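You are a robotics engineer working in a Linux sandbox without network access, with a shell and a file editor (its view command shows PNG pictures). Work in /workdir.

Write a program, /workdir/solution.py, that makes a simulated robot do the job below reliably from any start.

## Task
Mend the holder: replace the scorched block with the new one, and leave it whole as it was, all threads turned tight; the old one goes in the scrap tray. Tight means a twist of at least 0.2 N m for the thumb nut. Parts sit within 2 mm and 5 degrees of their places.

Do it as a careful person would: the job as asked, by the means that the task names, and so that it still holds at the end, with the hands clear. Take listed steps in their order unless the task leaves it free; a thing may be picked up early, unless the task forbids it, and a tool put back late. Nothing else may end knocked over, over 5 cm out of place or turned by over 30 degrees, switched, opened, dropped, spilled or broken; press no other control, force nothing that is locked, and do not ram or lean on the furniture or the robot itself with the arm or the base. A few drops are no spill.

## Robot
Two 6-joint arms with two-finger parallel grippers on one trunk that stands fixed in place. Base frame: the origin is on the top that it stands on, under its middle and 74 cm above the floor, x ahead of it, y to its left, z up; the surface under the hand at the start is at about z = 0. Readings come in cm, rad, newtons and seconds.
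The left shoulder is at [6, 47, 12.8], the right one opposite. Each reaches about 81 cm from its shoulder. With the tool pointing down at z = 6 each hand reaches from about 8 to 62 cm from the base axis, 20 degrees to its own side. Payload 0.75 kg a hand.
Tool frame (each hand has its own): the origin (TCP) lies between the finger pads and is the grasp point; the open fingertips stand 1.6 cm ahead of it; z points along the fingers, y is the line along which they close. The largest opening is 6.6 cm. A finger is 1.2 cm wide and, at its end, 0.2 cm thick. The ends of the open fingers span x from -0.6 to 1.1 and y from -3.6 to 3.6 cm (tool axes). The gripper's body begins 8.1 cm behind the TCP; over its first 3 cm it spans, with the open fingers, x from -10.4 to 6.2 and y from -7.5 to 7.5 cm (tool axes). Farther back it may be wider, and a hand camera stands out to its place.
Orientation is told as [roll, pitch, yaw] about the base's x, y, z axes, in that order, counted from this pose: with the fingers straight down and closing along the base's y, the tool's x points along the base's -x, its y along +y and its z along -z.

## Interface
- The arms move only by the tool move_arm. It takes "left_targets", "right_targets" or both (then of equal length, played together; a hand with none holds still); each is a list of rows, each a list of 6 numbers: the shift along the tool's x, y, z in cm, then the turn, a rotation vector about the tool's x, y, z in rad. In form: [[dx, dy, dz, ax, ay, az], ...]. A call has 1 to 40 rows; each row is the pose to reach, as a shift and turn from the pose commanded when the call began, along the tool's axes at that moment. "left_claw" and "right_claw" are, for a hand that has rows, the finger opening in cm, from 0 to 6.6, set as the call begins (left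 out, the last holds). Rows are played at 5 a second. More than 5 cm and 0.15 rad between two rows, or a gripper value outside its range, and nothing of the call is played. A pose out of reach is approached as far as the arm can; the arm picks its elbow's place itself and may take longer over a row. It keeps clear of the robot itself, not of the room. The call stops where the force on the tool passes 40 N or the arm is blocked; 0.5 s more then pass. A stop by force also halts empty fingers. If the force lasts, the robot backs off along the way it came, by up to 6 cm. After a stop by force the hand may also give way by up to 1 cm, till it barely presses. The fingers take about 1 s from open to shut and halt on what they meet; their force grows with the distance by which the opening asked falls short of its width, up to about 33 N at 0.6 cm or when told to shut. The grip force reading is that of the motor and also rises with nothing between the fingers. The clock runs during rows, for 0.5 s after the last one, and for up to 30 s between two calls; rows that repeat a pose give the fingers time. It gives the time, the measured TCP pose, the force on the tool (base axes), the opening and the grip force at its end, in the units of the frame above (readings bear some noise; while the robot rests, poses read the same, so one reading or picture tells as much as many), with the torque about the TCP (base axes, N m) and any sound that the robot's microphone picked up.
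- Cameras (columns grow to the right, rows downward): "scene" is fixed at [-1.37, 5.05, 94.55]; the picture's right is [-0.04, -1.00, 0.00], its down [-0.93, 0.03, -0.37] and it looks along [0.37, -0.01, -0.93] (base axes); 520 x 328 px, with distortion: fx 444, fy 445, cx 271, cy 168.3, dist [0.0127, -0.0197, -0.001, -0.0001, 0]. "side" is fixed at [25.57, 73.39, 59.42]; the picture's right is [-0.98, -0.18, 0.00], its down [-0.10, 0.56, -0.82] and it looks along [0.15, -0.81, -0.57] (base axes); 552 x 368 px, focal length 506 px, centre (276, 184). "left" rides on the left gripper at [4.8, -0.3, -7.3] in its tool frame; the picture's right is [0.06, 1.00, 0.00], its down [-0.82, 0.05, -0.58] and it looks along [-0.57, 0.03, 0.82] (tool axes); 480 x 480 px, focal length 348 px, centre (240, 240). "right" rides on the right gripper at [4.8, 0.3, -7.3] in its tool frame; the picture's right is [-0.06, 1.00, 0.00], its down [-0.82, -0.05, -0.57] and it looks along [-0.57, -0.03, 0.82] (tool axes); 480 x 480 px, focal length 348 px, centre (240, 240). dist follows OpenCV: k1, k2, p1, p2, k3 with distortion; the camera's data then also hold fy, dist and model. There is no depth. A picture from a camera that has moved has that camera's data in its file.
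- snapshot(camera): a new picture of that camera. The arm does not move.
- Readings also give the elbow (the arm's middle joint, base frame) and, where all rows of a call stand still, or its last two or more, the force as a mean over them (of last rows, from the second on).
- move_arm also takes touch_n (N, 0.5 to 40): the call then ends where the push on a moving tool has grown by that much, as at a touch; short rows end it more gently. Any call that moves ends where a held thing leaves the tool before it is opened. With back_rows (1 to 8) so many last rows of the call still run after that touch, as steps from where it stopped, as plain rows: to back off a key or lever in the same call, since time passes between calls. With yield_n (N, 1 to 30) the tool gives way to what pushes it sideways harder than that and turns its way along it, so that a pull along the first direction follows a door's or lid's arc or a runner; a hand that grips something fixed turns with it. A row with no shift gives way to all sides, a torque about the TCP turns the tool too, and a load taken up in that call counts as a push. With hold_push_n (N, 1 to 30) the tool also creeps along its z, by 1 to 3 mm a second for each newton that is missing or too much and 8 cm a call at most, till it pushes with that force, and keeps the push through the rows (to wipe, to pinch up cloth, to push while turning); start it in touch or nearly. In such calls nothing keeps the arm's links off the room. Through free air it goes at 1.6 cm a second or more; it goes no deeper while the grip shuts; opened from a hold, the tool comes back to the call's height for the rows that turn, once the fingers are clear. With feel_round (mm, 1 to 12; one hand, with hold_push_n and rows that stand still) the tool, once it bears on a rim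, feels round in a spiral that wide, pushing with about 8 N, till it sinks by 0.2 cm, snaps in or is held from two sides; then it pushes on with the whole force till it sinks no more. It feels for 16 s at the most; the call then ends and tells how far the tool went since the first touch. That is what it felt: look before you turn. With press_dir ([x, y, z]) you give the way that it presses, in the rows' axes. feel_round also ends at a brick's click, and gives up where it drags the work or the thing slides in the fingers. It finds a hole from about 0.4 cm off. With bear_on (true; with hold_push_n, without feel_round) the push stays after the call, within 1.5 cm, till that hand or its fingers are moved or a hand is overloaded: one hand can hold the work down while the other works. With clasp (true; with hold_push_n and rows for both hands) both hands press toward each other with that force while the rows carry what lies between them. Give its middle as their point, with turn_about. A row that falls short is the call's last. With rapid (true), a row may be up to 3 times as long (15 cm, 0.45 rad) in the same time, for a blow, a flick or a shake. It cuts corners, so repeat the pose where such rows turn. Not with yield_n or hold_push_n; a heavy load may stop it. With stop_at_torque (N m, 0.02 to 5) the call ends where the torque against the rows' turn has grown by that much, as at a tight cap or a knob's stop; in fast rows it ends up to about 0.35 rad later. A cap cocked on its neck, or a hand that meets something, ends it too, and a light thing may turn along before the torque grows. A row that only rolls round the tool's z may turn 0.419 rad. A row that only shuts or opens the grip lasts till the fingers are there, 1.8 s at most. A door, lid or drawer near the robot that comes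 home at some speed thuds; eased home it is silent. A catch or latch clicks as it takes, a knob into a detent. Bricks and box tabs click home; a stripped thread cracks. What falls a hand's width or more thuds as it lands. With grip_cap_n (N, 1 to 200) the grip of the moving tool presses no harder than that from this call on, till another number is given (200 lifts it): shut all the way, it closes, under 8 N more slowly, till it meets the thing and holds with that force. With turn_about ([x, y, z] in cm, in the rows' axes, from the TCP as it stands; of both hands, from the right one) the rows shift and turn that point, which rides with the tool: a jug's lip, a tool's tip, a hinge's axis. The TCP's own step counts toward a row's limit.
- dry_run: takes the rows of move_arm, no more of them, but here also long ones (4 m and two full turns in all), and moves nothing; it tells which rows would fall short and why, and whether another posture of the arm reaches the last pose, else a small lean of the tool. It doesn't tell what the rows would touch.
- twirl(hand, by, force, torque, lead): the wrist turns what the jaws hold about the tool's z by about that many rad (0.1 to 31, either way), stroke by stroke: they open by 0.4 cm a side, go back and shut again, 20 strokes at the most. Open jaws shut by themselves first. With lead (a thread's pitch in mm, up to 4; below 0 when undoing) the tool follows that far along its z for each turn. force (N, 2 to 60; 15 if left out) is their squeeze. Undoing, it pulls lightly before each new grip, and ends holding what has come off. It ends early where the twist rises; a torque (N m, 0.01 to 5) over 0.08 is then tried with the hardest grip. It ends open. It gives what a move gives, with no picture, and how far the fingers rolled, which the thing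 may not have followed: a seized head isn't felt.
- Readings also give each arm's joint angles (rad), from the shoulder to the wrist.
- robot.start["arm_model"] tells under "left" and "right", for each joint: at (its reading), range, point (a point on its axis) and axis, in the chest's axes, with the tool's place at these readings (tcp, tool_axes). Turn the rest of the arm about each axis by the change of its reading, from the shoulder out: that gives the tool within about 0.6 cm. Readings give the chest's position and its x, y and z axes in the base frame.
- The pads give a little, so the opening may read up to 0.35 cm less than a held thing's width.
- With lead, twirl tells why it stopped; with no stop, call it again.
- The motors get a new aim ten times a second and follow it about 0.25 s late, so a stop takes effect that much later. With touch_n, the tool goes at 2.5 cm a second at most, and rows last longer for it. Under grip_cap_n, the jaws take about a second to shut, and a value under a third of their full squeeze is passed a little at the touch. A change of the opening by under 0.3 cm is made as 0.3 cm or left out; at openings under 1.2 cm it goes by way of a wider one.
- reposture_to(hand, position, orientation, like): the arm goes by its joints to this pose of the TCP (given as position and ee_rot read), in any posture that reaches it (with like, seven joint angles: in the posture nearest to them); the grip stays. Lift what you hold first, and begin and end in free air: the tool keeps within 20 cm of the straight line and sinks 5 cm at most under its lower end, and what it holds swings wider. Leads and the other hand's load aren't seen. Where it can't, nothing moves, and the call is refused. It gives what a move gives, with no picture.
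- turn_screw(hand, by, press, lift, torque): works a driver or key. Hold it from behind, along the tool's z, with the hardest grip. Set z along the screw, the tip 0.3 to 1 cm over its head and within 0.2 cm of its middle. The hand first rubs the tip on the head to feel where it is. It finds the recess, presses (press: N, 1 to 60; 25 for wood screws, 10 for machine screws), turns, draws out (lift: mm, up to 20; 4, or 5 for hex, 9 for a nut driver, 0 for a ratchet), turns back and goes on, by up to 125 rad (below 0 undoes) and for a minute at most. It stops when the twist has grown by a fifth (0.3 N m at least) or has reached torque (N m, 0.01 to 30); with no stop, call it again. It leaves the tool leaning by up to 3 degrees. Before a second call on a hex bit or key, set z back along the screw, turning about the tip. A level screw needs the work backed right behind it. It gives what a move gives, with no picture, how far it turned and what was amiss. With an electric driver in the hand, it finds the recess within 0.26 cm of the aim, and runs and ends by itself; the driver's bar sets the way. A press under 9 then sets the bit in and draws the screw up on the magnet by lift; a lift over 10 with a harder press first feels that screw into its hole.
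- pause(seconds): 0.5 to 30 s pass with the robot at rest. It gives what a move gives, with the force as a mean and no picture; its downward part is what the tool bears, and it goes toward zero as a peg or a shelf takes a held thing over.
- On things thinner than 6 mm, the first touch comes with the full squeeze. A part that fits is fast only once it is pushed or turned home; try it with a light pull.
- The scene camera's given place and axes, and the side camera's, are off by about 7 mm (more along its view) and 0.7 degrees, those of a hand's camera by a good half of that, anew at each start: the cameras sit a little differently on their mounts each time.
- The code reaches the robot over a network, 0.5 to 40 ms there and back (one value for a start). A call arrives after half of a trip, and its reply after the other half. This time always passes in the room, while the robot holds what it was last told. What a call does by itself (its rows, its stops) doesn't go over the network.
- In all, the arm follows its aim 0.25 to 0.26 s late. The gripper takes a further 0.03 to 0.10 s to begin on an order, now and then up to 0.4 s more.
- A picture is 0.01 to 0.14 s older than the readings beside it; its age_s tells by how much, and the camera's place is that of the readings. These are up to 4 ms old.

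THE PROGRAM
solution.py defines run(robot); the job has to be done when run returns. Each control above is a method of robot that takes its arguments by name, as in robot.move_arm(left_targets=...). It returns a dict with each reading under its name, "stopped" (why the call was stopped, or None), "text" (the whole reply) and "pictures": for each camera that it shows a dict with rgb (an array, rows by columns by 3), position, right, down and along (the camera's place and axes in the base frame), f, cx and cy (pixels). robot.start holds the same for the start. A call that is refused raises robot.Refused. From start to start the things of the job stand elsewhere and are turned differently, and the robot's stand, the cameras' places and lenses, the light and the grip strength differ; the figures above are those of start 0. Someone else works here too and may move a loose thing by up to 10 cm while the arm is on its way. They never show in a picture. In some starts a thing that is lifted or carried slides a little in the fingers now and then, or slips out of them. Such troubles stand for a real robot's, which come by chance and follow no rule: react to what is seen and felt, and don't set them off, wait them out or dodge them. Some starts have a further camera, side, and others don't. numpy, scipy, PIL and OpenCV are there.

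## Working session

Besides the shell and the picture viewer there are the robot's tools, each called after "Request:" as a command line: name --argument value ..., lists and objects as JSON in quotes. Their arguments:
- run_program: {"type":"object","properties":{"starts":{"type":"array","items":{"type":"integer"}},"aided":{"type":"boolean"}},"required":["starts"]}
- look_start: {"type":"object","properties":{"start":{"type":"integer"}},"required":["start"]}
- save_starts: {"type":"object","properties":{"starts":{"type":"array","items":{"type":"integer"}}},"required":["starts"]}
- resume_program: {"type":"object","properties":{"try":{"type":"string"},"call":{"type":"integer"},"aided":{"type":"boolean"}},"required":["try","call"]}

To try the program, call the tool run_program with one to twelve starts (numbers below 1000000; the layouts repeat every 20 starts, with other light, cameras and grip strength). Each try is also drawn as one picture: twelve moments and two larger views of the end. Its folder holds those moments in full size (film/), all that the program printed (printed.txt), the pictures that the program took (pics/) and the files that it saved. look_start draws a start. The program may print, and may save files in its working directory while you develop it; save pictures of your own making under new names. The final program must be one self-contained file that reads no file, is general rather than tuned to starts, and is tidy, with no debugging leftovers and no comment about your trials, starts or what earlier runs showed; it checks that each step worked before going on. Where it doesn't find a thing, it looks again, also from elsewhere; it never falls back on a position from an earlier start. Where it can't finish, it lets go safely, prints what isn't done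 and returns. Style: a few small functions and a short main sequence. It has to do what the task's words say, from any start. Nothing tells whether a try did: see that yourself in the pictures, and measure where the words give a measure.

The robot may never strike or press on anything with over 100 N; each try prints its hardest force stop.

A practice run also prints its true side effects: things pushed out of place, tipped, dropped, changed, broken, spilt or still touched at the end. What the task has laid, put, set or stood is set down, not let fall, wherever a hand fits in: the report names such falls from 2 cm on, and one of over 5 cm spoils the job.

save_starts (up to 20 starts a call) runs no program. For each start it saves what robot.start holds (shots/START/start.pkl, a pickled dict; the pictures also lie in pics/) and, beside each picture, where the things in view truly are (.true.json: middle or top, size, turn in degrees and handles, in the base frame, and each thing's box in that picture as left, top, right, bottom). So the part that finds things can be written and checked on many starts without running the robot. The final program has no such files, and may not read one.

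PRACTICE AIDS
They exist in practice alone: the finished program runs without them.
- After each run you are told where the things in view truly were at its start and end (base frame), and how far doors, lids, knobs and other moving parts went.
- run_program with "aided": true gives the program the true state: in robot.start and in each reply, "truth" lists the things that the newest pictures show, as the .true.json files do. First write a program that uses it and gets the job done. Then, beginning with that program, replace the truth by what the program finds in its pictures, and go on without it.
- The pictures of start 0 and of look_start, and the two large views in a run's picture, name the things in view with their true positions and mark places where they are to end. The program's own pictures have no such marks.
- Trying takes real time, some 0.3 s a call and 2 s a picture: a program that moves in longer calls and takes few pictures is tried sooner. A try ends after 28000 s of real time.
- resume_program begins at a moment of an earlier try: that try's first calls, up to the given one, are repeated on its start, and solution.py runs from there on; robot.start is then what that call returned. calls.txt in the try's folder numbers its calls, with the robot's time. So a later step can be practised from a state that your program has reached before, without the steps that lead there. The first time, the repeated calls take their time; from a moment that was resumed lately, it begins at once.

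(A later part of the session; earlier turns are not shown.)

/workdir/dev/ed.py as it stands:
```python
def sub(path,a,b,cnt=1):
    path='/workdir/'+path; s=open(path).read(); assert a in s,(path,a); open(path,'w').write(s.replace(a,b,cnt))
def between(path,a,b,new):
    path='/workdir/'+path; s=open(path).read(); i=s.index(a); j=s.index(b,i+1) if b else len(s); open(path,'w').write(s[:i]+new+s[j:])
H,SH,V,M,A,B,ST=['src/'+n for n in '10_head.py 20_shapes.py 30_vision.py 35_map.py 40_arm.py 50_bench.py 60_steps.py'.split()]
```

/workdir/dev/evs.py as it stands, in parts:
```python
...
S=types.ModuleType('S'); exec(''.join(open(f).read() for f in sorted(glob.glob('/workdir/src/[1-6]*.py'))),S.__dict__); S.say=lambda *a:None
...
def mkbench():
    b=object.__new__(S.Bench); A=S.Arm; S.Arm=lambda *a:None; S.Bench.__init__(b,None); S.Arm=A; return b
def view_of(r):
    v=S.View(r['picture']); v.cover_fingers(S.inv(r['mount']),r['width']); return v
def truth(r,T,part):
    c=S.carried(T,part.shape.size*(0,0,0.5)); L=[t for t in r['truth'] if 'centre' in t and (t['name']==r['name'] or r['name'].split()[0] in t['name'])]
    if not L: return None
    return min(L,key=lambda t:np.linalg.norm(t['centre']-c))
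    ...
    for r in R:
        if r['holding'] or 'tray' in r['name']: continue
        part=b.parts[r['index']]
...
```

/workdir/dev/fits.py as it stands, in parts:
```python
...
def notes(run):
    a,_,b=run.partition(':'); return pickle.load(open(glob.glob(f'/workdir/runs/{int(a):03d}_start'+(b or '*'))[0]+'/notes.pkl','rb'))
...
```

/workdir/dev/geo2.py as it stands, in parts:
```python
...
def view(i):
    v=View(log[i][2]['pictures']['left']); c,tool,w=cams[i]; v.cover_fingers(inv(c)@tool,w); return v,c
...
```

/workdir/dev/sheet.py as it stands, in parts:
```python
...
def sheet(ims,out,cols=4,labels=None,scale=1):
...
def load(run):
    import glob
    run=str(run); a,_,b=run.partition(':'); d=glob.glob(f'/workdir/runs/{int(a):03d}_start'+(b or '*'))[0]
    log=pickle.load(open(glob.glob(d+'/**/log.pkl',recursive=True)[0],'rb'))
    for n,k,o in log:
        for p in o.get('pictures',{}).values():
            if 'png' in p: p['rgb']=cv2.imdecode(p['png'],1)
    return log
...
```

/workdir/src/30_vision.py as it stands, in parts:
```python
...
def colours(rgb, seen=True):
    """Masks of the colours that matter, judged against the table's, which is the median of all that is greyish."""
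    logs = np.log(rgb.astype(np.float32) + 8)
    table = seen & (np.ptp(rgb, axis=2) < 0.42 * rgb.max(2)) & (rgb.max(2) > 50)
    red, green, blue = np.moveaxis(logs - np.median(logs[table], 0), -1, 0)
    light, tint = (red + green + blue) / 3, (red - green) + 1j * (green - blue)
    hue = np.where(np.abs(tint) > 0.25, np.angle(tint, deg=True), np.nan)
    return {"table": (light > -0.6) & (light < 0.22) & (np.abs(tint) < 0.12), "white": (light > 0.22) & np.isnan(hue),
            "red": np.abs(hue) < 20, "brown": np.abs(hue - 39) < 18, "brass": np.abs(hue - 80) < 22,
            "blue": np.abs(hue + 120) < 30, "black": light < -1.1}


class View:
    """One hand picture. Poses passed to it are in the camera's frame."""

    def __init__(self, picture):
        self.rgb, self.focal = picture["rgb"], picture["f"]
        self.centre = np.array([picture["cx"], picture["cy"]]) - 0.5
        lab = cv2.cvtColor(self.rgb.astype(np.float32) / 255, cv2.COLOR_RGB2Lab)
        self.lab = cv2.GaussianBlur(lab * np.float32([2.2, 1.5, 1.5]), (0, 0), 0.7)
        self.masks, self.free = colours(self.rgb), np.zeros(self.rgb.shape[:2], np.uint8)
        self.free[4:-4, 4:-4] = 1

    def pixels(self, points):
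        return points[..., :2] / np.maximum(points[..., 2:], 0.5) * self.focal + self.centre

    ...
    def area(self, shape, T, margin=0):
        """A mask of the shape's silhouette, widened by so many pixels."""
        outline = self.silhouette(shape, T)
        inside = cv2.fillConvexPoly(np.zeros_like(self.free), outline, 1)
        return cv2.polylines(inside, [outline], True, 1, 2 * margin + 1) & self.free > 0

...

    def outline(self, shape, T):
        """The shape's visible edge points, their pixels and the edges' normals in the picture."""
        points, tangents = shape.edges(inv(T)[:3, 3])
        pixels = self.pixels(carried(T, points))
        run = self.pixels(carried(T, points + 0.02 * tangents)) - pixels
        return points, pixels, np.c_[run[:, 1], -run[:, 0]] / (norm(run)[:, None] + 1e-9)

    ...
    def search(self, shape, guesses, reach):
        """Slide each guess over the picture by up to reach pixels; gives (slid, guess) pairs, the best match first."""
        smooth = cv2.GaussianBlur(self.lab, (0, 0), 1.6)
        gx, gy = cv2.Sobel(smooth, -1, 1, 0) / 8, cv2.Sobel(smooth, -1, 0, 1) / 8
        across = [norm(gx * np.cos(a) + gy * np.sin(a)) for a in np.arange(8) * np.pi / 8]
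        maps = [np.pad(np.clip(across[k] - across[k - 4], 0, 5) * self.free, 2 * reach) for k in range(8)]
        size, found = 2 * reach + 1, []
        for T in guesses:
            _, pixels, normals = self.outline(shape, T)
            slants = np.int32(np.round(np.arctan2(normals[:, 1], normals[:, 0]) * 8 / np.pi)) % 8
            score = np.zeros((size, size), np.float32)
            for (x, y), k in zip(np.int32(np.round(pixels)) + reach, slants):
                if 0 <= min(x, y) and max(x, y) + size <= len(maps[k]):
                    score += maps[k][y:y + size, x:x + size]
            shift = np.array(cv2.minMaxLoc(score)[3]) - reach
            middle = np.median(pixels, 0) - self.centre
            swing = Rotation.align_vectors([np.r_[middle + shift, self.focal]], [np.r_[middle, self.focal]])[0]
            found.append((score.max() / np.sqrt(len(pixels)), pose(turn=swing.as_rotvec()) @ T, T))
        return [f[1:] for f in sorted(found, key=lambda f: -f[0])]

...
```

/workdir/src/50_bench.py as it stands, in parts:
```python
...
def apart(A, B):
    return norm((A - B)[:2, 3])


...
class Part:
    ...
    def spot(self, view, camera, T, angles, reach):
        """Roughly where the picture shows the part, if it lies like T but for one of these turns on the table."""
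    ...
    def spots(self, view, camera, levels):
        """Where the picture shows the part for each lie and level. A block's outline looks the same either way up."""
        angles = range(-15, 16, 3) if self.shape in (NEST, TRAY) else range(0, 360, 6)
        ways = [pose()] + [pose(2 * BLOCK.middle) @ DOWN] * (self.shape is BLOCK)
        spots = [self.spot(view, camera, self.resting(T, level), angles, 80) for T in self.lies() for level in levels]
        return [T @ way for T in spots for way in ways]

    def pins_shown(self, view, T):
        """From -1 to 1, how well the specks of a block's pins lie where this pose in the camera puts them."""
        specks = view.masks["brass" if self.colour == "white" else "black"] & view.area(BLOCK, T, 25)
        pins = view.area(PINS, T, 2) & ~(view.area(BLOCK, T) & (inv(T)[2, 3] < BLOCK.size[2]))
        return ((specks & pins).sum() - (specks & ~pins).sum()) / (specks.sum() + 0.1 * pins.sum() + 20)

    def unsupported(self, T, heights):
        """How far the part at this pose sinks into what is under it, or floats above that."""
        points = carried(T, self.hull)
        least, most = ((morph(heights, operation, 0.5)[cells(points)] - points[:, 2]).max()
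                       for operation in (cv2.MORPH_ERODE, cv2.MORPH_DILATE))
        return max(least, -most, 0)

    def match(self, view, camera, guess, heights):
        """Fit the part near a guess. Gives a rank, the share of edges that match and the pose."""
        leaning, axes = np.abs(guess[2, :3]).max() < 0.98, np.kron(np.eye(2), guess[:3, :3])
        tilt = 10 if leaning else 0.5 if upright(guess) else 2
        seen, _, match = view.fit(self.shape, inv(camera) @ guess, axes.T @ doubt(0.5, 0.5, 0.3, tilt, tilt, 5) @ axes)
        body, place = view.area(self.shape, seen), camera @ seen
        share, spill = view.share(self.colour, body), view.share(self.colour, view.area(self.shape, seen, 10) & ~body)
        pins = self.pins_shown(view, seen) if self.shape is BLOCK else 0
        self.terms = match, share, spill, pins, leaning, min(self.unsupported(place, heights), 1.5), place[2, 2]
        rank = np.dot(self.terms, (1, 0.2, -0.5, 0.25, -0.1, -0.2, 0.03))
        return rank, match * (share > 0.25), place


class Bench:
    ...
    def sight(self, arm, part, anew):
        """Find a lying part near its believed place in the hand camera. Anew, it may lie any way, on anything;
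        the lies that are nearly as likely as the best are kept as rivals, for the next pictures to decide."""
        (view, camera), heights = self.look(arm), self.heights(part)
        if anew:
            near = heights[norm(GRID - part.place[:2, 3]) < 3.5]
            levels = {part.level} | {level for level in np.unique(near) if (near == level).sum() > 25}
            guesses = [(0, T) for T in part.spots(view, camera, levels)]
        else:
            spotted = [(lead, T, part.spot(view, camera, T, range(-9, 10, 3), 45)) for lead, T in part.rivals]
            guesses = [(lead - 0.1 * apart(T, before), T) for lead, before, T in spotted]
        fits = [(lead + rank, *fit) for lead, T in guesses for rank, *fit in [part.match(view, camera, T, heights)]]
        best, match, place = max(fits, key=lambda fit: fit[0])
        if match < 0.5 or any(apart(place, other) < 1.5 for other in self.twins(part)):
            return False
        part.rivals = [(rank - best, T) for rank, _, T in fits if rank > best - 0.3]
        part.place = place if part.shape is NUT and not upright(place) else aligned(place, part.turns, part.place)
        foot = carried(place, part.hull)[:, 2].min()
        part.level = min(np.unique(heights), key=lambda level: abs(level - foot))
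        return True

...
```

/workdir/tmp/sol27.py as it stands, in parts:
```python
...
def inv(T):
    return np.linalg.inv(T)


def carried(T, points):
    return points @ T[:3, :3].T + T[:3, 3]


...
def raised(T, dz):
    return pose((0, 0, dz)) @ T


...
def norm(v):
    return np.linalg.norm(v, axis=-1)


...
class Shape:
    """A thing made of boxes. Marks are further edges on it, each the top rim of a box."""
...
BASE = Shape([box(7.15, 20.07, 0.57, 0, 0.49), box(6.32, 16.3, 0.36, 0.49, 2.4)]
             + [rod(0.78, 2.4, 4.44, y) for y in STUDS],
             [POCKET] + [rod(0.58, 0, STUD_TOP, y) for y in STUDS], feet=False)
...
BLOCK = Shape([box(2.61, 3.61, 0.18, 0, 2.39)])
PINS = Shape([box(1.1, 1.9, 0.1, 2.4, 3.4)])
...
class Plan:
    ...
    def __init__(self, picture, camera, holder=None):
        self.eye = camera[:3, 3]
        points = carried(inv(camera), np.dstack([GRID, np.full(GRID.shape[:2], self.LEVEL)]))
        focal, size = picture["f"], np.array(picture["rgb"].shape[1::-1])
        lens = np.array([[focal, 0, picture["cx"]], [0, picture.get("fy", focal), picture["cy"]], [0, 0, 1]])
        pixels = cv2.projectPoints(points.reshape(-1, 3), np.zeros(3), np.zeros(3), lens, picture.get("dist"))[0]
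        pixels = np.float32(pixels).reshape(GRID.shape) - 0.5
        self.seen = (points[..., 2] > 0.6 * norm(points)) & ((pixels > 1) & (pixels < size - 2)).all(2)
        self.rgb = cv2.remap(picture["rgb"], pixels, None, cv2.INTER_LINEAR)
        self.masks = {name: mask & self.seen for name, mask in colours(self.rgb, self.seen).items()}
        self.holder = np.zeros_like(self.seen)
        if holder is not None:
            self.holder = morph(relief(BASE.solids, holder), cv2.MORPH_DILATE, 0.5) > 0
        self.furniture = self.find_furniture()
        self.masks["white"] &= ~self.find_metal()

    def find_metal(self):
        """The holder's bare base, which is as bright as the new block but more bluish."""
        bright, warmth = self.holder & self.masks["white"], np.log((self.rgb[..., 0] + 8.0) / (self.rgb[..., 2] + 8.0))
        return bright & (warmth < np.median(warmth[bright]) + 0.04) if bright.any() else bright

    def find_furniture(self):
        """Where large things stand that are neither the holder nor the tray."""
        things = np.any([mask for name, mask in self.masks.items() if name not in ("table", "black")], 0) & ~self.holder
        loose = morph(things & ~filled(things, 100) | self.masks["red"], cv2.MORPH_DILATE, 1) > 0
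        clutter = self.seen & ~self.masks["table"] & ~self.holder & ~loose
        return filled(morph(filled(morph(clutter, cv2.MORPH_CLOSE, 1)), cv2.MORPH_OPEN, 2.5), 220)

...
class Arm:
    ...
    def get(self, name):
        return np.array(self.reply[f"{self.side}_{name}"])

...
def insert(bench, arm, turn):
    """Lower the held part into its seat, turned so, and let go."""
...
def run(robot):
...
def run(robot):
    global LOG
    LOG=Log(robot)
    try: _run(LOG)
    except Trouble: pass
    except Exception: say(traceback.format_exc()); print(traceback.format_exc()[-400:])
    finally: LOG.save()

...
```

```bash
cd /workdir && python3 - <<'E'
import sys; sys.path.insert(0,'dev')
from ed import *
between('dev/evs.py',"def truth(","tilt=",'''import functools
@functools.lru_cache
def true_holder(run):
    log=pickle.load(open('/workdir/runs/%03d_start%s/log.pkl'%(int(run.split(':')[0]),run.split(':')[1]),'rb'))
    return np.array([t['centre'] for t in log[0][2]['truth'] if t['name']=='connector nest'][0])
def truth(r,T,part):
    off=(r['holder'][:3,3]-true_holder(r['run']))*(1,1,0); name={'new block':'block','nest':'connector nest'}.get(r['name'],r['name'])
    c=mid(T,part); L=[dict(t,centre=(t['centre']+off).round(1)) for t in r['truth'] if 'centre' in t and t['name']==name]
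    return min(L,key=lambda t:np.linalg.norm(t['centre']-c),default=None)
mid=lambda T,part: S.carried(T,np.array([0,0,part.hull[:,2].max()/2]))
''')
sub('dev/evs.py',"c=S.carried(T,part.shape.size*(0,0,0.5))\n        err","c=mid(T,part)\n        err")
E
sleep 500; cat tmp/r?.txt
```

```text
27:0 30
27:1 70
27:2 70
27:7 16
27:10 54
27:12 9
27:18 35
```

```bash
cd /workdir && export OMP_NUM_THREADS=1 OPENBLAS_NUM_THREADS=1; (python3 dev/evs.py 27_1 27_18 27_12 27_0 > tmp/e1.txt 2>&1 &); sleep 100; (python3 dev/evs.py 27_10 27_2 27_3 27_7 > tmp/e2.txt 2>&1 &) ; sleep 470; cat tmp/e?.txt
```

```text
27_1 236 scorched block anew True tilt 19 [24.56  4.5   3.84] true (array([24.6,  5. ,  3.1]), 0) old 19 True [0.79 0.82 0.   0.04 1.   0.   0.94]
27_1 255 scorched block anew True tilt 15 [24.78  5.47  3.94] true (array([24.6,  5. ,  3.1]), 0) old 15 True [0.88 0.77 0.   0.11 1.   0.   0.97]
27_1 301 scorched block track False tilt 0 [ 13.31 -18.28   1.77] true (array([  7.7, -20.6,   1.7]), 0) old 0 False [ 0.07  0.    0.08 -0.74  0.    0.01  1.  ]
27_1 302 scorched block anew False tilt 0 [ 13.33 -18.28   1.69] true (array([  7.7, -20.6,   1.7]), 0) old 0 False [0.46 0.54 0.14 0.17 1.   0.05 0.71]
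27_1 419 new block anew False tilt 0 [24.9   4.84  3.1 ] true (array([23.9,  5.2,  3.5]), 82) old 0 False [0.46 0.52 0.5  0.62 1.   0.07 0.64]
27_1 426 new block anew True tilt 85 [22.54  3.64  2.94] true (array([23.9,  5.2,  3.5]), 82) old 85 True [ 0.74  0.76  0.37 -0.75  0.    0.71  0.08]
27_1 430 new block track True tilt 21 [24.43  4.64  3.98] true (array([23.9,  5.2,  3.5]), 82) old 85 False [ 0.65  0.61  0.   -0.18  1.    0.    0.93]
27_1 435 new block track True tilt 22 [24.33  4.7   3.75] true (array([23.9,  5.2,  3.5]), 82) old 69 False [ 0.86  0.46  0.59 -0.72  1.    0.02  0.93]
27_1 444 new block anew True tilt 90 [23.4   8.65  3.8 ] true (array([23.9,  5.2,  3.5]), 82) old 90 True [ 0.64  0.57  0.17 -0.64  0.    0.    0.  ]
27_1 446 new block track False tilt 90 [23.4   8.65  3.8 ] true (array([23.9,  5.2,  3.5]), 82) old 90 False [ 0.47  0.01  0.01 -0.62  0.    0.06  1.  ]
27_1 447 new block anew False tilt 90 [22.39  8.68  3.8 ] true (array([23.9,  5.2,  3.5]), 82) old 90 False [ 0.8   0.01  0.02 -0.76  1.    0.    0.87]
27_1 455 new block anew False tilt 0 [24.95  4.82  3.1 ] true (array([23.9,  5.2,  3.5]), 82) old 0 False [0.36 0.56 0.42 0.28 0.   0.   0.  ]
27_1 462 new block anew True tilt 94 [21.54  3.83  3.6 ] true (array([23.9,  5.2,  3.5]), 82) old 86 True [ 0.72  0.77  0.36 -0.71  0.    0.   -0.07]
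   (anew)
27_1 467 new block track True tilt 21 [24.26  4.88  3.76] true (array([23.9,  5.2,  3.5]), 82) old 86 True [ 0.84  0.36  0.41 -0.75  1.    0.    0.93]
27_1 470 new block track True tilt 21 [24.27  4.74  3.62] true (array([23.9,  5.2,  3.5]), 82) old 86 False [0.64 0.91 0.36 0.49 0.   0.16 0.02]
27_1 474 new block track True tilt 20 [24.37  4.75  3.59] true (array([23.9,  5.2,  3.5]), 82) old 90 True [0.64 0.89 0.16 0.48 0.   0.19 0.03]
27_1 62
27_18 284 scorched block track False tilt 90 [ 21.82 -12.08   1.76] true (array([ 21.7, -12. ,   1.6]), 90) old 90 False [ 0.36  0.39  0.05 -0.08  0.    0.    0.01]
27_18 285 scorched block anew False tilt 90 [ 21.82 -12.08   1.76] true (array([ 21.7, -12. ,   1.6]), 90) old 90 False [ 0.47  0.38  0.03 -0.06  0.    0.   -0.  ]
27_18 295 scorched block anew True tilt 92 [ 20.79 -11.71   1.77] true (array([ 21.7, -12. ,   1.6]), 90) old 0 True [ 0.69  0.87  0.06 -0.21  0.    0.   -0.03]
27_18 298 scorched block track True tilt 16 [ 21.28 -11.98   1.74] true (array([ 21.7, -12. ,   1.6]), 90) old 0 True [ 0.86  0.98  0.05 -0.46  1.    0.41  0.96]
27_18 300 scorched block track True tilt 16 [ 21.31 -12.03   1.81] true (array([ 21.7, -12. ,   1.6]), 90) old 0 True [ 0.95  0.97  0.08 -0.48  1.    0.38  0.96]
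27_18 315 scorched block anew True tilt 0 [ 20.94 -12.27   1.89] true (array([ 21.2, -12.3,   1.3]), 90) old 88 True [ 0.75  0.84  0.   -0.25  0.    0.    1.  ]
27_18 419 new block anew True tilt 0 [23.67 -2.79  4.05] true (array([23.5, -3. ,  3.7]), 90) old 0 True [ 0.84  0.64  0.49 -0.21  0.    0.05  1.  ]
27_18 423 new block track True tilt 0 [23.69 -2.66  3.94] true (array([23.5, -3. ,  3.7]), 90) old 0 True [ 0.83  0.77  0.01 -0.66  0.    0.16  1.  ]
27_18 425 new block track True tilt 0 [23.68 -2.67  3.91] true (array([23.5, -3. ,  3.7]), 90) old 0 True [ 0.78  0.77  0.02 -0.62  0.    0.19  1.  ]
27_18 476 new block anew False tilt 0 [24.69 -1.86  3.1 ] true (array([24.3,  2.6,  3.7]), 90) old 0 False [0.57 0.19 0.34 0.05 1.   0.42 0.9 ]
27_18 483 new block anew True tilt 0 [24.79  3.68  3.92] true (array([24.4,  3.6,  3.7]), 90) old 89 True [ 0.84  0.76  0.55 -0.31  0.    0.19  1.  ]
27_18 500 new block anew True tilt 0 [24.79  3.62  3.86] true (array([24.4,  3.6,  3.7]), 90) old 90 True [ 0.89  0.77  0.54 -0.51  0.    0.25  1.  ]
27_18 34
27_12 244 scorched block anew True tilt 91 [ 30.1  -12.29   1.55] true (array([ 31.4, -11.8,   1.8]), 90) old 0 False [ 0.71  0.94  0.04 -0.64  0.    0.27 -0.01]
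27_12 261 scorched block anew True tilt 91 [ 30.11 -12.3    1.75] true (array([ 31.4, -11.8,   1.8]), 90) old 0 False [ 0.75  0.91  0.02 -0.3   0.    0.07 -0.01]
27_12 301 scorched block anew True tilt 90 [ 30.3  -11.53   2.25] true (array([ 31.4, -11.8,   1.8]), 90) old 0 False [ 0.65  0.88  0.02 -0.2   0.    0.44 -0.01]
27_12 9
27_0 370 new block anew True tilt 94 [62.04 31.05  1.23] true (array([32.1,  9.8,  3.1]), 0) old 86 True [ 0.68  0.92  0.4   0.    0.    1.5  -0.07]
27_10 270 scorched block anew True tilt 17 [24.15 -1.16  4.  ] true (array([24.4, -0.6,  3.1]), 0) old 17 True [ 0.86  0.83  0.01 -0.05  1.    0.    0.96]
27_10 519 thumb nut anew True tilt 27 [24.35 -0.64  6.86] true (array([24.5, -0.8,  6.6]), 62) old 27 True [0.68 0.81 0.   0.   1.   0.28 0.89]
27_10 524 thumb nut track True tilt 20 [24.42 -0.49  6.7 ] true (array([24.5, -0.8,  6.6]), 62) old 20 True [0.65 0.79 0.   0.   1.   0.39 0.94]
27_10 526 thumb nut track False tilt 20 [24.42 -0.49  6.7 ] true (array([24.5, -0.8,  6.6]), 62) old 20 False [0.52 0.58 0.   0.   1.   0.42 0.89]
27_10 533 thumb nut anew True tilt 26 [24.23 -0.39  6.9 ] true (array([24.5, -0.8,  6.6]), 62) old 26 True [0.55 0.71 0.   0.   1.   0.22 0.9 ]
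   (anew)
27_10 537 thumb nut track True tilt 0 [24.33 -0.53  6.64] true (array([24.5, -0.8,  6.6]), 62) old 19 True [0.72 0.79 0.   0.   1.   0.58 0.43]
27_10 546 thumb nut anew True tilt 74 [24.49 -1.31  7.37] true (array([24.5, -0.8,  6.6]), 62) old 73 True [0.56 0.7  0.02 0.   1.   0.07 0.28]
27_10 551 thumb nut anew True tilt 26 [24.35 -0.61  6.83] true (array([24.5, -0.8,  6.6]), 62) old 26 True [0.73 0.82 0.   0.   1.   0.3  0.9 ]
27_10 556 thumb nut track True tilt 21 [24.44 -0.46  6.69] true (array([24.5, -0.8,  6.6]), 62) old 21 True [0.66 0.79 0.   0.   1.   0.41 0.93]
27_10 558 thumb nut track True tilt 27 [24.59 -0.88  6.64] true (array([24.5, -0.8,  6.6]), 62) old 21 False [0.42 0.58 0.   0.   0.   0.21 1.  ]
27_10 565 thumb nut anew True tilt 27 [24.35 -0.62  6.84] true (array([24.5, -0.8,  6.6]), 62) old 27 True [0.68 0.83 0.   0.   1.   0.29 0.89]
   (anew)
27_10 52
27_2 314 scorched block anew True tilt 89 [6.   6.67 1.68] true (array([7. , 6.4, 1.8]), 90) old 89 True [ 0.8   0.4   0.   -0.56  0.    0.16  0.01]
```

```bash
cd /workdir && cat > dev/evp.py <<'E'
import sys; sys.path.insert(0,'/workdir/dev')
from evs import *
from sheet import sheet
import cv2
ims=[];lab=[]
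for arg in sys.argv[1:]:
    run,calls=arg.split('/'); R={r['call']:r for r in pickle.load(open('/workdir/tmp/sights_%s.pkl'%run,'rb'))}
    E={e[0]:e for e in pickle.load(open('/workdir/tmp/ev_%s.pkl'%run,'rb'))}; b=mkbench()
    for c in map(int,calls.split(',')):
        r=R[c]; part=b.parts[r['index']]; v=view_of(r); T=S.inv(r['camera'])@E[c][6]; px=v.outline(S.Shape(part.solids,part.shape.marks),T)[1]
        m=v.pixels(S.carried(S.inv(r['camera']),np.array(E[c][4]['centre']))); x,y=np.clip(np.int32(m)-80,0,320)
        rgb=cv2.resize(v.rgb[y:y+160,x:x+160],None,fx=1.9,fy=1.9,interpolation=cv2.INTER_CUBIC)
        for p in (px+0.5-(x,y))*1.9: cv2.circle(rgb,tuple(np.int32(p).tolist()),1,(255,0,255),-1)
        ims.append(rgb); lab.append('%s %d'%(run[3:],c))
sheet(ims,'/workdir/view/a.png',min(5,len(ims)),lab)
E
python3 dev/evp.py 27_1/236,419,426,430,444,462,470 27_18/285,295,298,315,419,483 27_12/244 27_10/519; cat tmp/e2.txt | tail -n +13
```

```text
   (anew)
27_10 52
27_2 314 scorched block anew True tilt 89 [6.   6.67 1.68] true (array([7. , 6.4, 1.8]), 90) old 89 True [ 0.8   0.4   0.   -0.56  0.    0.16  0.01]
```

View /workdir/view/a.png

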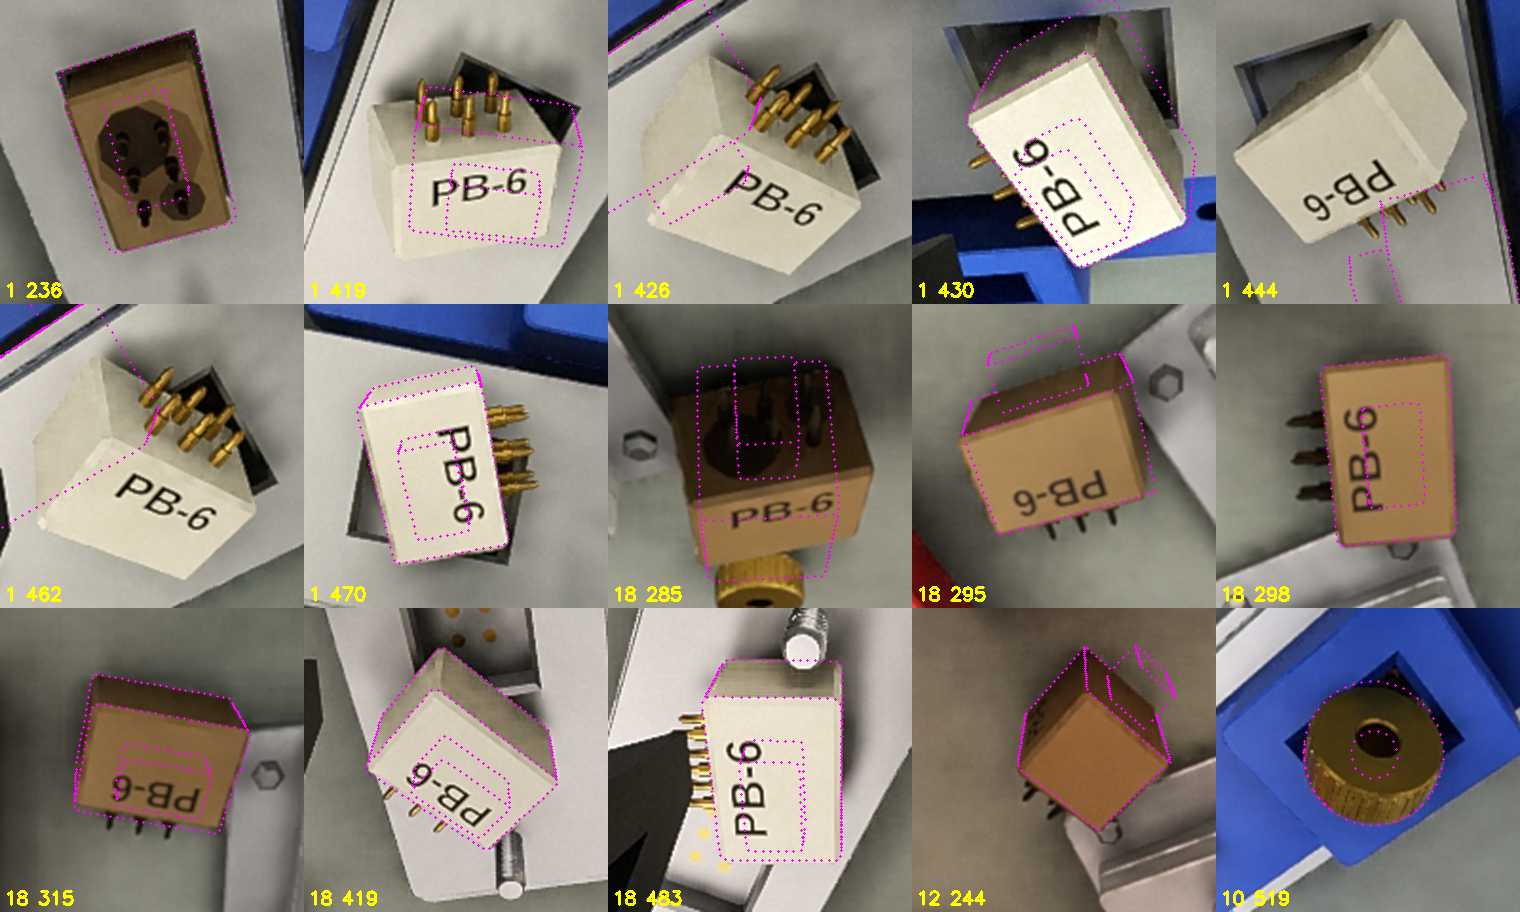

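```bash
cd /workdir && cat > dev/warm.py <<'E'
import sys; sys.path.insert(0,'/workdir/dev')
from evs import *
from sheet import sheet,load
import cv2
ims=[];lab=[]
def show(rgb,l):
    logs=np.log(rgb.astype(np.float32)+8); t=(np.ptp(rgb,axis=2)<0.42*rgb.max(2))&(rgb.max(2)>50)
    r,g,b=np.moveaxis(cv2.GaussianBlur(logs,(0,0),1)-np.median(logs[t],0),-1,0); light=(r+g+b)/3; tint=np.abs((r-g)+1j*(g-b))
    m=(r-b>0.035)&(tint<0.25)&(light>-0.1); o=rgb.copy(); o[m]=(255,0,255); o[~m&(light>0.22)&(tint<0.25)]=(0,255,255)
    ims.extend([rgb,o]); lab.extend([l,''])
for run,calls in [('27:1',[419,426,430,444,470]),('27:18',[419,483]),('27:0',[324,370,374]),('27:7',[232,261])]:
    log=load(run)
    for c in calls: show(list(log[c][2]['pictures'].values())[0]['rgb'],'%s %d'%(run,c))
for run in ['26:87','26:91','25:76','25:72','26:90','26:93','24:71','25:81']:
    log=load(run); N=pickle.load(open('/workdir/runs/0%s_start%s/notes.pkl'%tuple(run.split(':')),'rb')); c=[n[1] for n in N if n[0]=='fit' and n[6]=='block'][-1]
    show(list(log[c][2]['pictures'].values())[0]['rgb'],'%s %d'%(run,c))
sheet(ims,'/workdir/view/a.png',8,lab,0.42)
E
python3 dev/warm.py; cat tmp/e2.txt | tail -n +15
```

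```text
27_2 314 scorched block anew True tilt 89 [6.   6.67 1.68] true (array([7. , 6.4, 1.8]), 90) old 89 True [ 0.8   0.4   0.   -0.56  0.    0.16  0.01]
27_2 69
27_3 131 thumb nut anew True tilt 90 [27.98 10.76  7.57] true (array([28.2, 10.4,  5.1]), 90) old 90 True [0.69 0.46 0.06 0.   0.   0.37 0.01]
27_3 134 thumb nut track False tilt 90 [27.98 10.76  7.57] true (array([28.2, 10.4,  5.1]), 90) old 90 False [0.46 0.58 0.   0.   0.   0.   1.  ]
```

View /workdir/view/a.png

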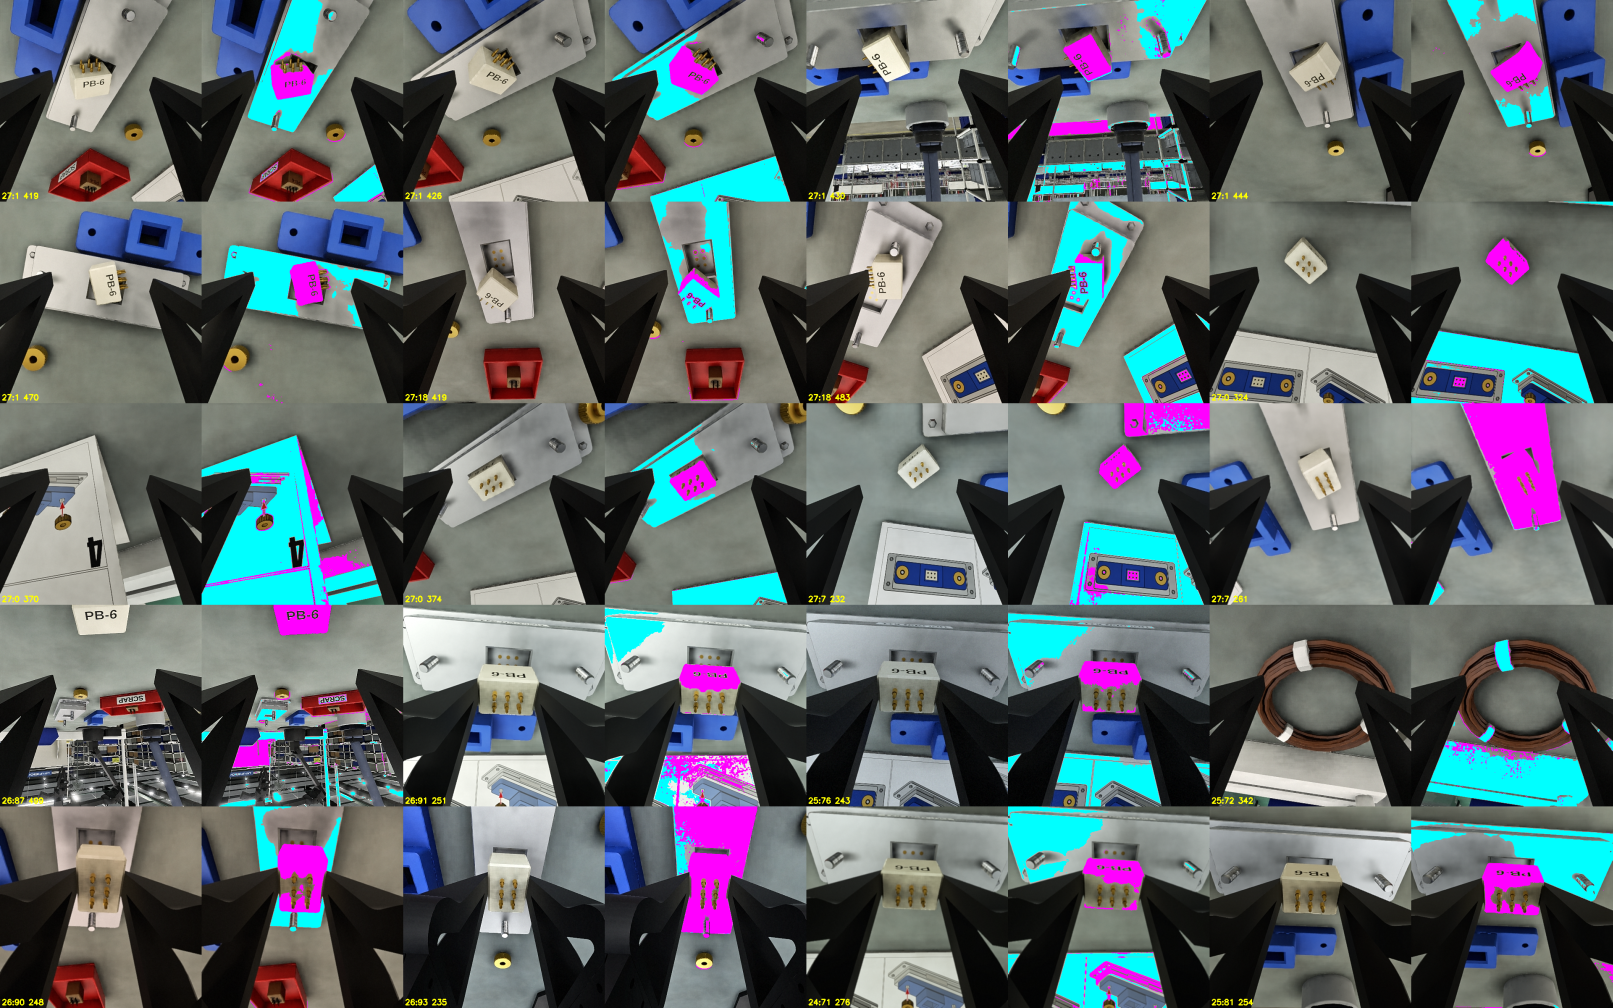

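```bash
cd /workdir && python3 - <<'E'
import sys; sys.path.insert(0,'dev')
from ed import *
sub(V,'''    return {"table": (light > -0.6) & (light < 0.22) & (np.abs(tint) < 0.12), "white": (light > 0.22) & np.isnan(hue),
            "red": np.abs(hue) < 20, "brown": np.abs(hue - 39) < 18, "brass": np.abs(hue - 80) < 22,
            "blue": np.abs(hue + 120) < 30, "black": light < -1.1}
''','''    return {"table": (light > -0.6) & (light < 0.22) & (np.abs(tint) < 0.12), "white": (light > 0.22) & np.isnan(hue),
            "red": np.abs(hue) < 20, "brown": np.abs(hue - 39) < 18, "brass": np.abs(hue - 80) < 22,
            "blue": np.abs(hue + 120) < 30, "black": light < -1.0}


def metal(rgb, holder):
    """Of these pixels on the holder, those of its bare base, which is as bright as the new block but more bluish."""
    warmth = np.log((rgb[..., 0] + 8.0) / (rgb[..., 2] + 8.0))
    return holder & (warmth < np.median(warmth[holder]) + 0.04) if holder.any() else holder
''')
between(M,"    def find_metal(self):","    def find_furniture","")
sub(M,'''&= ~self.find_metal()''','''&= ~metal(self.rgb, self.holder & self.masks["white"])''')
sub(V,'''        self.free[4:-4, 4:-4] = 1
''','''        self.free[4:-4, 4:-4], self.focus = 1, 1
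''')
sub(V,'''    def outline(self, shape, T):''','''    def focus_on(self, colour, holder):
        """Have search() heed only edges near this colour. The holder's pose tells its metal from what is white."""
        grey = self.area(BASE, holder) & (self.masks["white"] | self.masks["table"])
        self.masks["white"] = (self.masks["white"] | grey) & ~metal(cv2.blur(self.rgb, (3, 3)), grey)
        patches = cv2.morphologyEx(np.uint8(self.masks[colour]), cv2.MORPH_OPEN, np.ones((5, 5)))
        self.focus = np.maximum(cv2.dilate(patches, np.ones((15, 15))), np.float32(0.2))

    def outline(self, shape, T):''')
sub(V,"0, 5) * self.free, 2 * reach)","0, 5) * self.free * self.focus, 2 * reach)")
between(B,"    def pins_shown(","    def unsupported(",'''    def pins_shown(self, view, T):
        """From -1 to 1, how well a block's pins show where this pose in the camera puts them.

        The scorched block's black pins show only beside it.
        """
        body, dark = view.area(BLOCK, T, 1), self.colour != "white"
        specks = view.masks["black" if dark else "brass"] & view.area(BLOCK, T, 20) & ~(body & dark)
        pins = view.area(PINS, T, 2) & ~(body & (dark or inv(T)[2, 3] < BLOCK.size[2]))
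        found, expected = (specks & pins).sum(), 0.15 * pins.sum()
        missing, stray = max(expected - found, 0), (specks & ~pins).sum()
        return (found - missing - stray) / (found + missing + stray + 50)

''')
sub(B,"(1, 0.2, -0.5, 0.25, -0.1, -0.2, 0.03)","(1, 0.2, -0.5, 0.3, -0.1, -0.2, 0.03)")
sub(B,'''        if anew:
            near =''','''        view.focus_on(part.colour, inv(camera) @ self.holder)
        if anew:
            near =''')
sub(B,'''part.spots(view, camera, levels)]
''','''part.spots(view, camera, levels)]
            seat = raised(self.holder @ part.seat, part.rise)
            guesses += [(0.2, part.spot(view, camera, seat, [0], 8))] * (apart(seat, part.place) < 4)
''')
E
grep -n "black" src/*.py | cut -c1-150; python3 - <<'E'
import sys; sys.path.insert(0,'/workdir/dev')
from ed import *
sub('dev/evs.py',"if r['holding'] or 'tray' in r['name']: continue","if r['holding'] or 'tray' in r['name'] or os.environ.get('ONLY','') not in r['name']: continue")
E
export OMP_NUM_THREADS=1 OPENBLAS_NUM_THREADS=1 ONLY=block; pkill -f evs.py; python3 dev/evs.py 27_1 27_12 > tmp/e1.txt 2>&1 & python3 dev/evs.py 27_18 27_10 27_0 > tmp/e2.txt 2>&1; wait; cat tmp/e?.txt
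```

```text
src/30_vision.py:18:            "blue": np.abs(hue + 120) < 30, "black": light < -1.0}
src/35_map.py:61:        things = np.any([mask for name, mask in self.masks.items() if name not in ("table", "black")], 0) & ~self.holder
src/50_bench.py:101:        The scorched block's black pins show only beside it.
src/50_bench.py:104:        specks = view.masks["black" if dark else "brass"] & view.area(BLOCK, T, 20) & ~(body & dark)
Traceback (most recent call last):
  File "/workdir/dev/evs.py", line 35, in <module>
    S.Part.match=mm; ok=b.sight(None,part,r['anew']); S.Part.match=m
                        ~~~~~~~^^^^^^^^^^^^^^^^^^^^^
  File "<string>", line 910, in sight
TypeError: can't multiply sequence by non-int of type 'numpy.bool'
Traceback (most recent call last):
  File "/workdir/dev/evs.py", line 35, in <module>
    S.Part.match=mm; ok=b.sight(None,part,r['anew']); S.Part.match=m
                        ~~~~~~~^^^^^^^^^^^^^^^^^^^^^
  File "<string>", line 910, in sight
TypeError: can't multiply sequence by non-int of type 'numpy.bool'
```

```bash
cd /workdir && python3 - <<'E'
import sys; sys.path.insert(0,'dev')
from ed import *
sub(B,'''            guesses += [(0.2, part.spot(view, camera, seat, [0], 8))] * (apart(seat, part.place) < 4)
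''','''            if apart(seat, part.place) < 4:
                guesses.append((0.2, part.spot(view, camera, seat, [0], 8)))
''')
E
export OMP_NUM_THREADS=1 OPENBLAS_NUM_THREADS=1 ONLY=block; python3 dev/evs.py 27_1 27_12 > tmp/e1.txt 2>&1 & python3 dev/evs.py 27_18 27_10 27_0 > tmp/e2.txt 2>&1; wait; cat tmp/e?.txt | sed 's/array//'
```

```text
27_1 236 scorched block anew True tilt 19 [24.56  4.5   3.84] true (([24.6,  5. ,  3.1]), 0) old 19 True [0.79 0.82 0.   0.   1.   0.   0.94]
27_1 255 scorched block anew True tilt 19 [24.78  5.44  3.95] true (([24.6,  5. ,  3.1]), 0) old 15 True [0.82 0.77 0.   0.   1.   0.   0.95]
27_1 301 scorched block track False tilt 0 [ 13.31 -18.28   1.77] true (([  7.7, -20.6,   1.7]), 0) old 0 False [ 0.05  0.04  0.11 -0.93  0.    0.03  1.  ]
27_1 302 scorched block anew False tilt 0 [ 13.33 -18.28   1.69] true (([  7.7, -20.6,   1.7]), 0) old 0 False [ 0.37  0.51  0.17 -0.06  1.    0.05  0.94]
27_1 419 new block anew True tilt 22 [24.34  4.64  3.7 ] true (([23.9,  5.2,  3.5]), 82) old 0 False [ 0.95  0.81  0.08 -0.89  1.    0.07  0.92]
27_1 426 new block anew False tilt 0 [24.91  4.81  3.1 ] true (([23.9,  5.2,  3.5]), 82) old 85 True [0.38 0.8  0.13 0.79 1.   0.   0.34]
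27_1 430 new block track True tilt 23 [24.11  4.77  3.69] true (([23.9,  5.2,  3.5]), 82) old 85 False [ 0.75  0.67  0.06 -0.64  1.    0.07  0.92]
27_1 435 new block track True tilt 22 [24.33  4.69  3.73] true (([23.9,  5.2,  3.5]), 82) old 69 False [ 0.86  0.7   0.08 -0.9   1.    0.03  0.93]
27_1 455 new block anew False tilt 0 [24.95  4.82  3.1 ] true (([23.9,  5.2,  3.5]), 82) old 0 False [ 0.34  0.84  0.2   0.74  0.    0.08 -0.02]
27_1 462 new block anew True tilt 22 [24.38  4.71  3.69] true (([23.9,  5.2,  3.5]), 82) old 86 True [ 0.87  0.84  0.11 -0.87  1.    0.08  0.93]
27_1 464 new block track True tilt 20 [24.3   4.78  3.55] true (([23.9,  5.2,  3.5]), 82) old 86 True [ 0.55  0.94  0.16  0.21  0.    0.34 -0.02]
27_1 467 new block track True tilt 21 [24.26  4.88  3.77] true (([23.9,  5.2,  3.5]), 82) old 86 True [ 0.81  0.68  0.08 -0.93  1.    0.    0.93]
27_1 470 new block track True tilt 21 [24.27  4.74  3.62] true (([23.9,  5.2,  3.5]), 82) old 86 False [ 0.85  0.94  0.08 -0.81  1.    0.14  0.93]
27_1 474 new block track True tilt 21 [24.37  4.75  3.6 ] true (([23.9,  5.2,  3.5]), 82) old 90 True [ 0.56  0.95  0.23  0.32  0.    0.42 -0.05]
27_1 476 new block track True tilt 22 [24.28  4.75  3.56] true (([23.9,  5.2,  3.5]), 82) old 90 True [ 0.57  0.94  0.2   0.41  0.    0.22 -0.05]
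   (anew)
27_1 61
27_12 261 scorched block anew True tilt 90 [ 30.32 -11.52   2.23] true (([ 31.4, -11.8,   1.8]), 90) old 0 False [ 0.7   0.87  0.02  0.58  0.    0.42 -0.01]
27_12 301 scorched block anew True tilt 90 [ 30.3  -11.53   2.25] true (([ 31.4, -11.8,   1.8]), 90) old 0 False [ 0.65  0.88  0.02  0.69  0.    0.44 -0.01]
27_12 9
27_18 284 scorched block track False tilt 89 [ 21.78 -11.91   1.24] true (([ 21.7, -12. ,   1.6]), 90) old 90 False [ 0.41  0.35  0.01 -0.05  0.    0.22 -0.01]
27_18 285 scorched block anew False tilt 90 [ 21.82 -12.08   1.76] true (([ 21.7, -12. ,   1.6]), 90) old 90 False [ 0.42  0.4   0.02 -0.23  0.    0.   -0.01]
   (anew)
27_18 419 new block anew True tilt 0 [23.67 -2.79  4.05] true (([23.5, -3. ,  3.7]), 90) old 0 True [ 0.84  0.76  0.1  -0.67  0.    0.05  1.  ]
27_18 476 new block anew False tilt 0 [24.69 -1.86  3.1 ] true (([24.3,  2.6,  3.7]), 90) old 0 False [ 0.53  0.26  0.3  -0.    1.    0.    0.91]
27_18 500 new block anew True tilt 0 [24.79  3.62  3.87] true (([24.4,  3.6,  3.7]), 90) old 90 True [ 0.88  0.86  0.26 -0.82  0.    0.24  1.  ]
27_18 31
27_10 270 scorched block anew True tilt 17 [24.15 -1.16  4.  ] true (([24.4, -0.6,  3.1]), 0) old 17 True [0.86 0.83 0.01 0.   1.   0.   0.96]
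27_10 15
27_0 370 new block anew True tilt 176 [61.91 30.41  0.66] true (([32.1,  9.8,  3.1]), 0) old 86 True [ 0.55  0.92  0.4   0.    0.    1.5  -1.  ]
27_0 16
```

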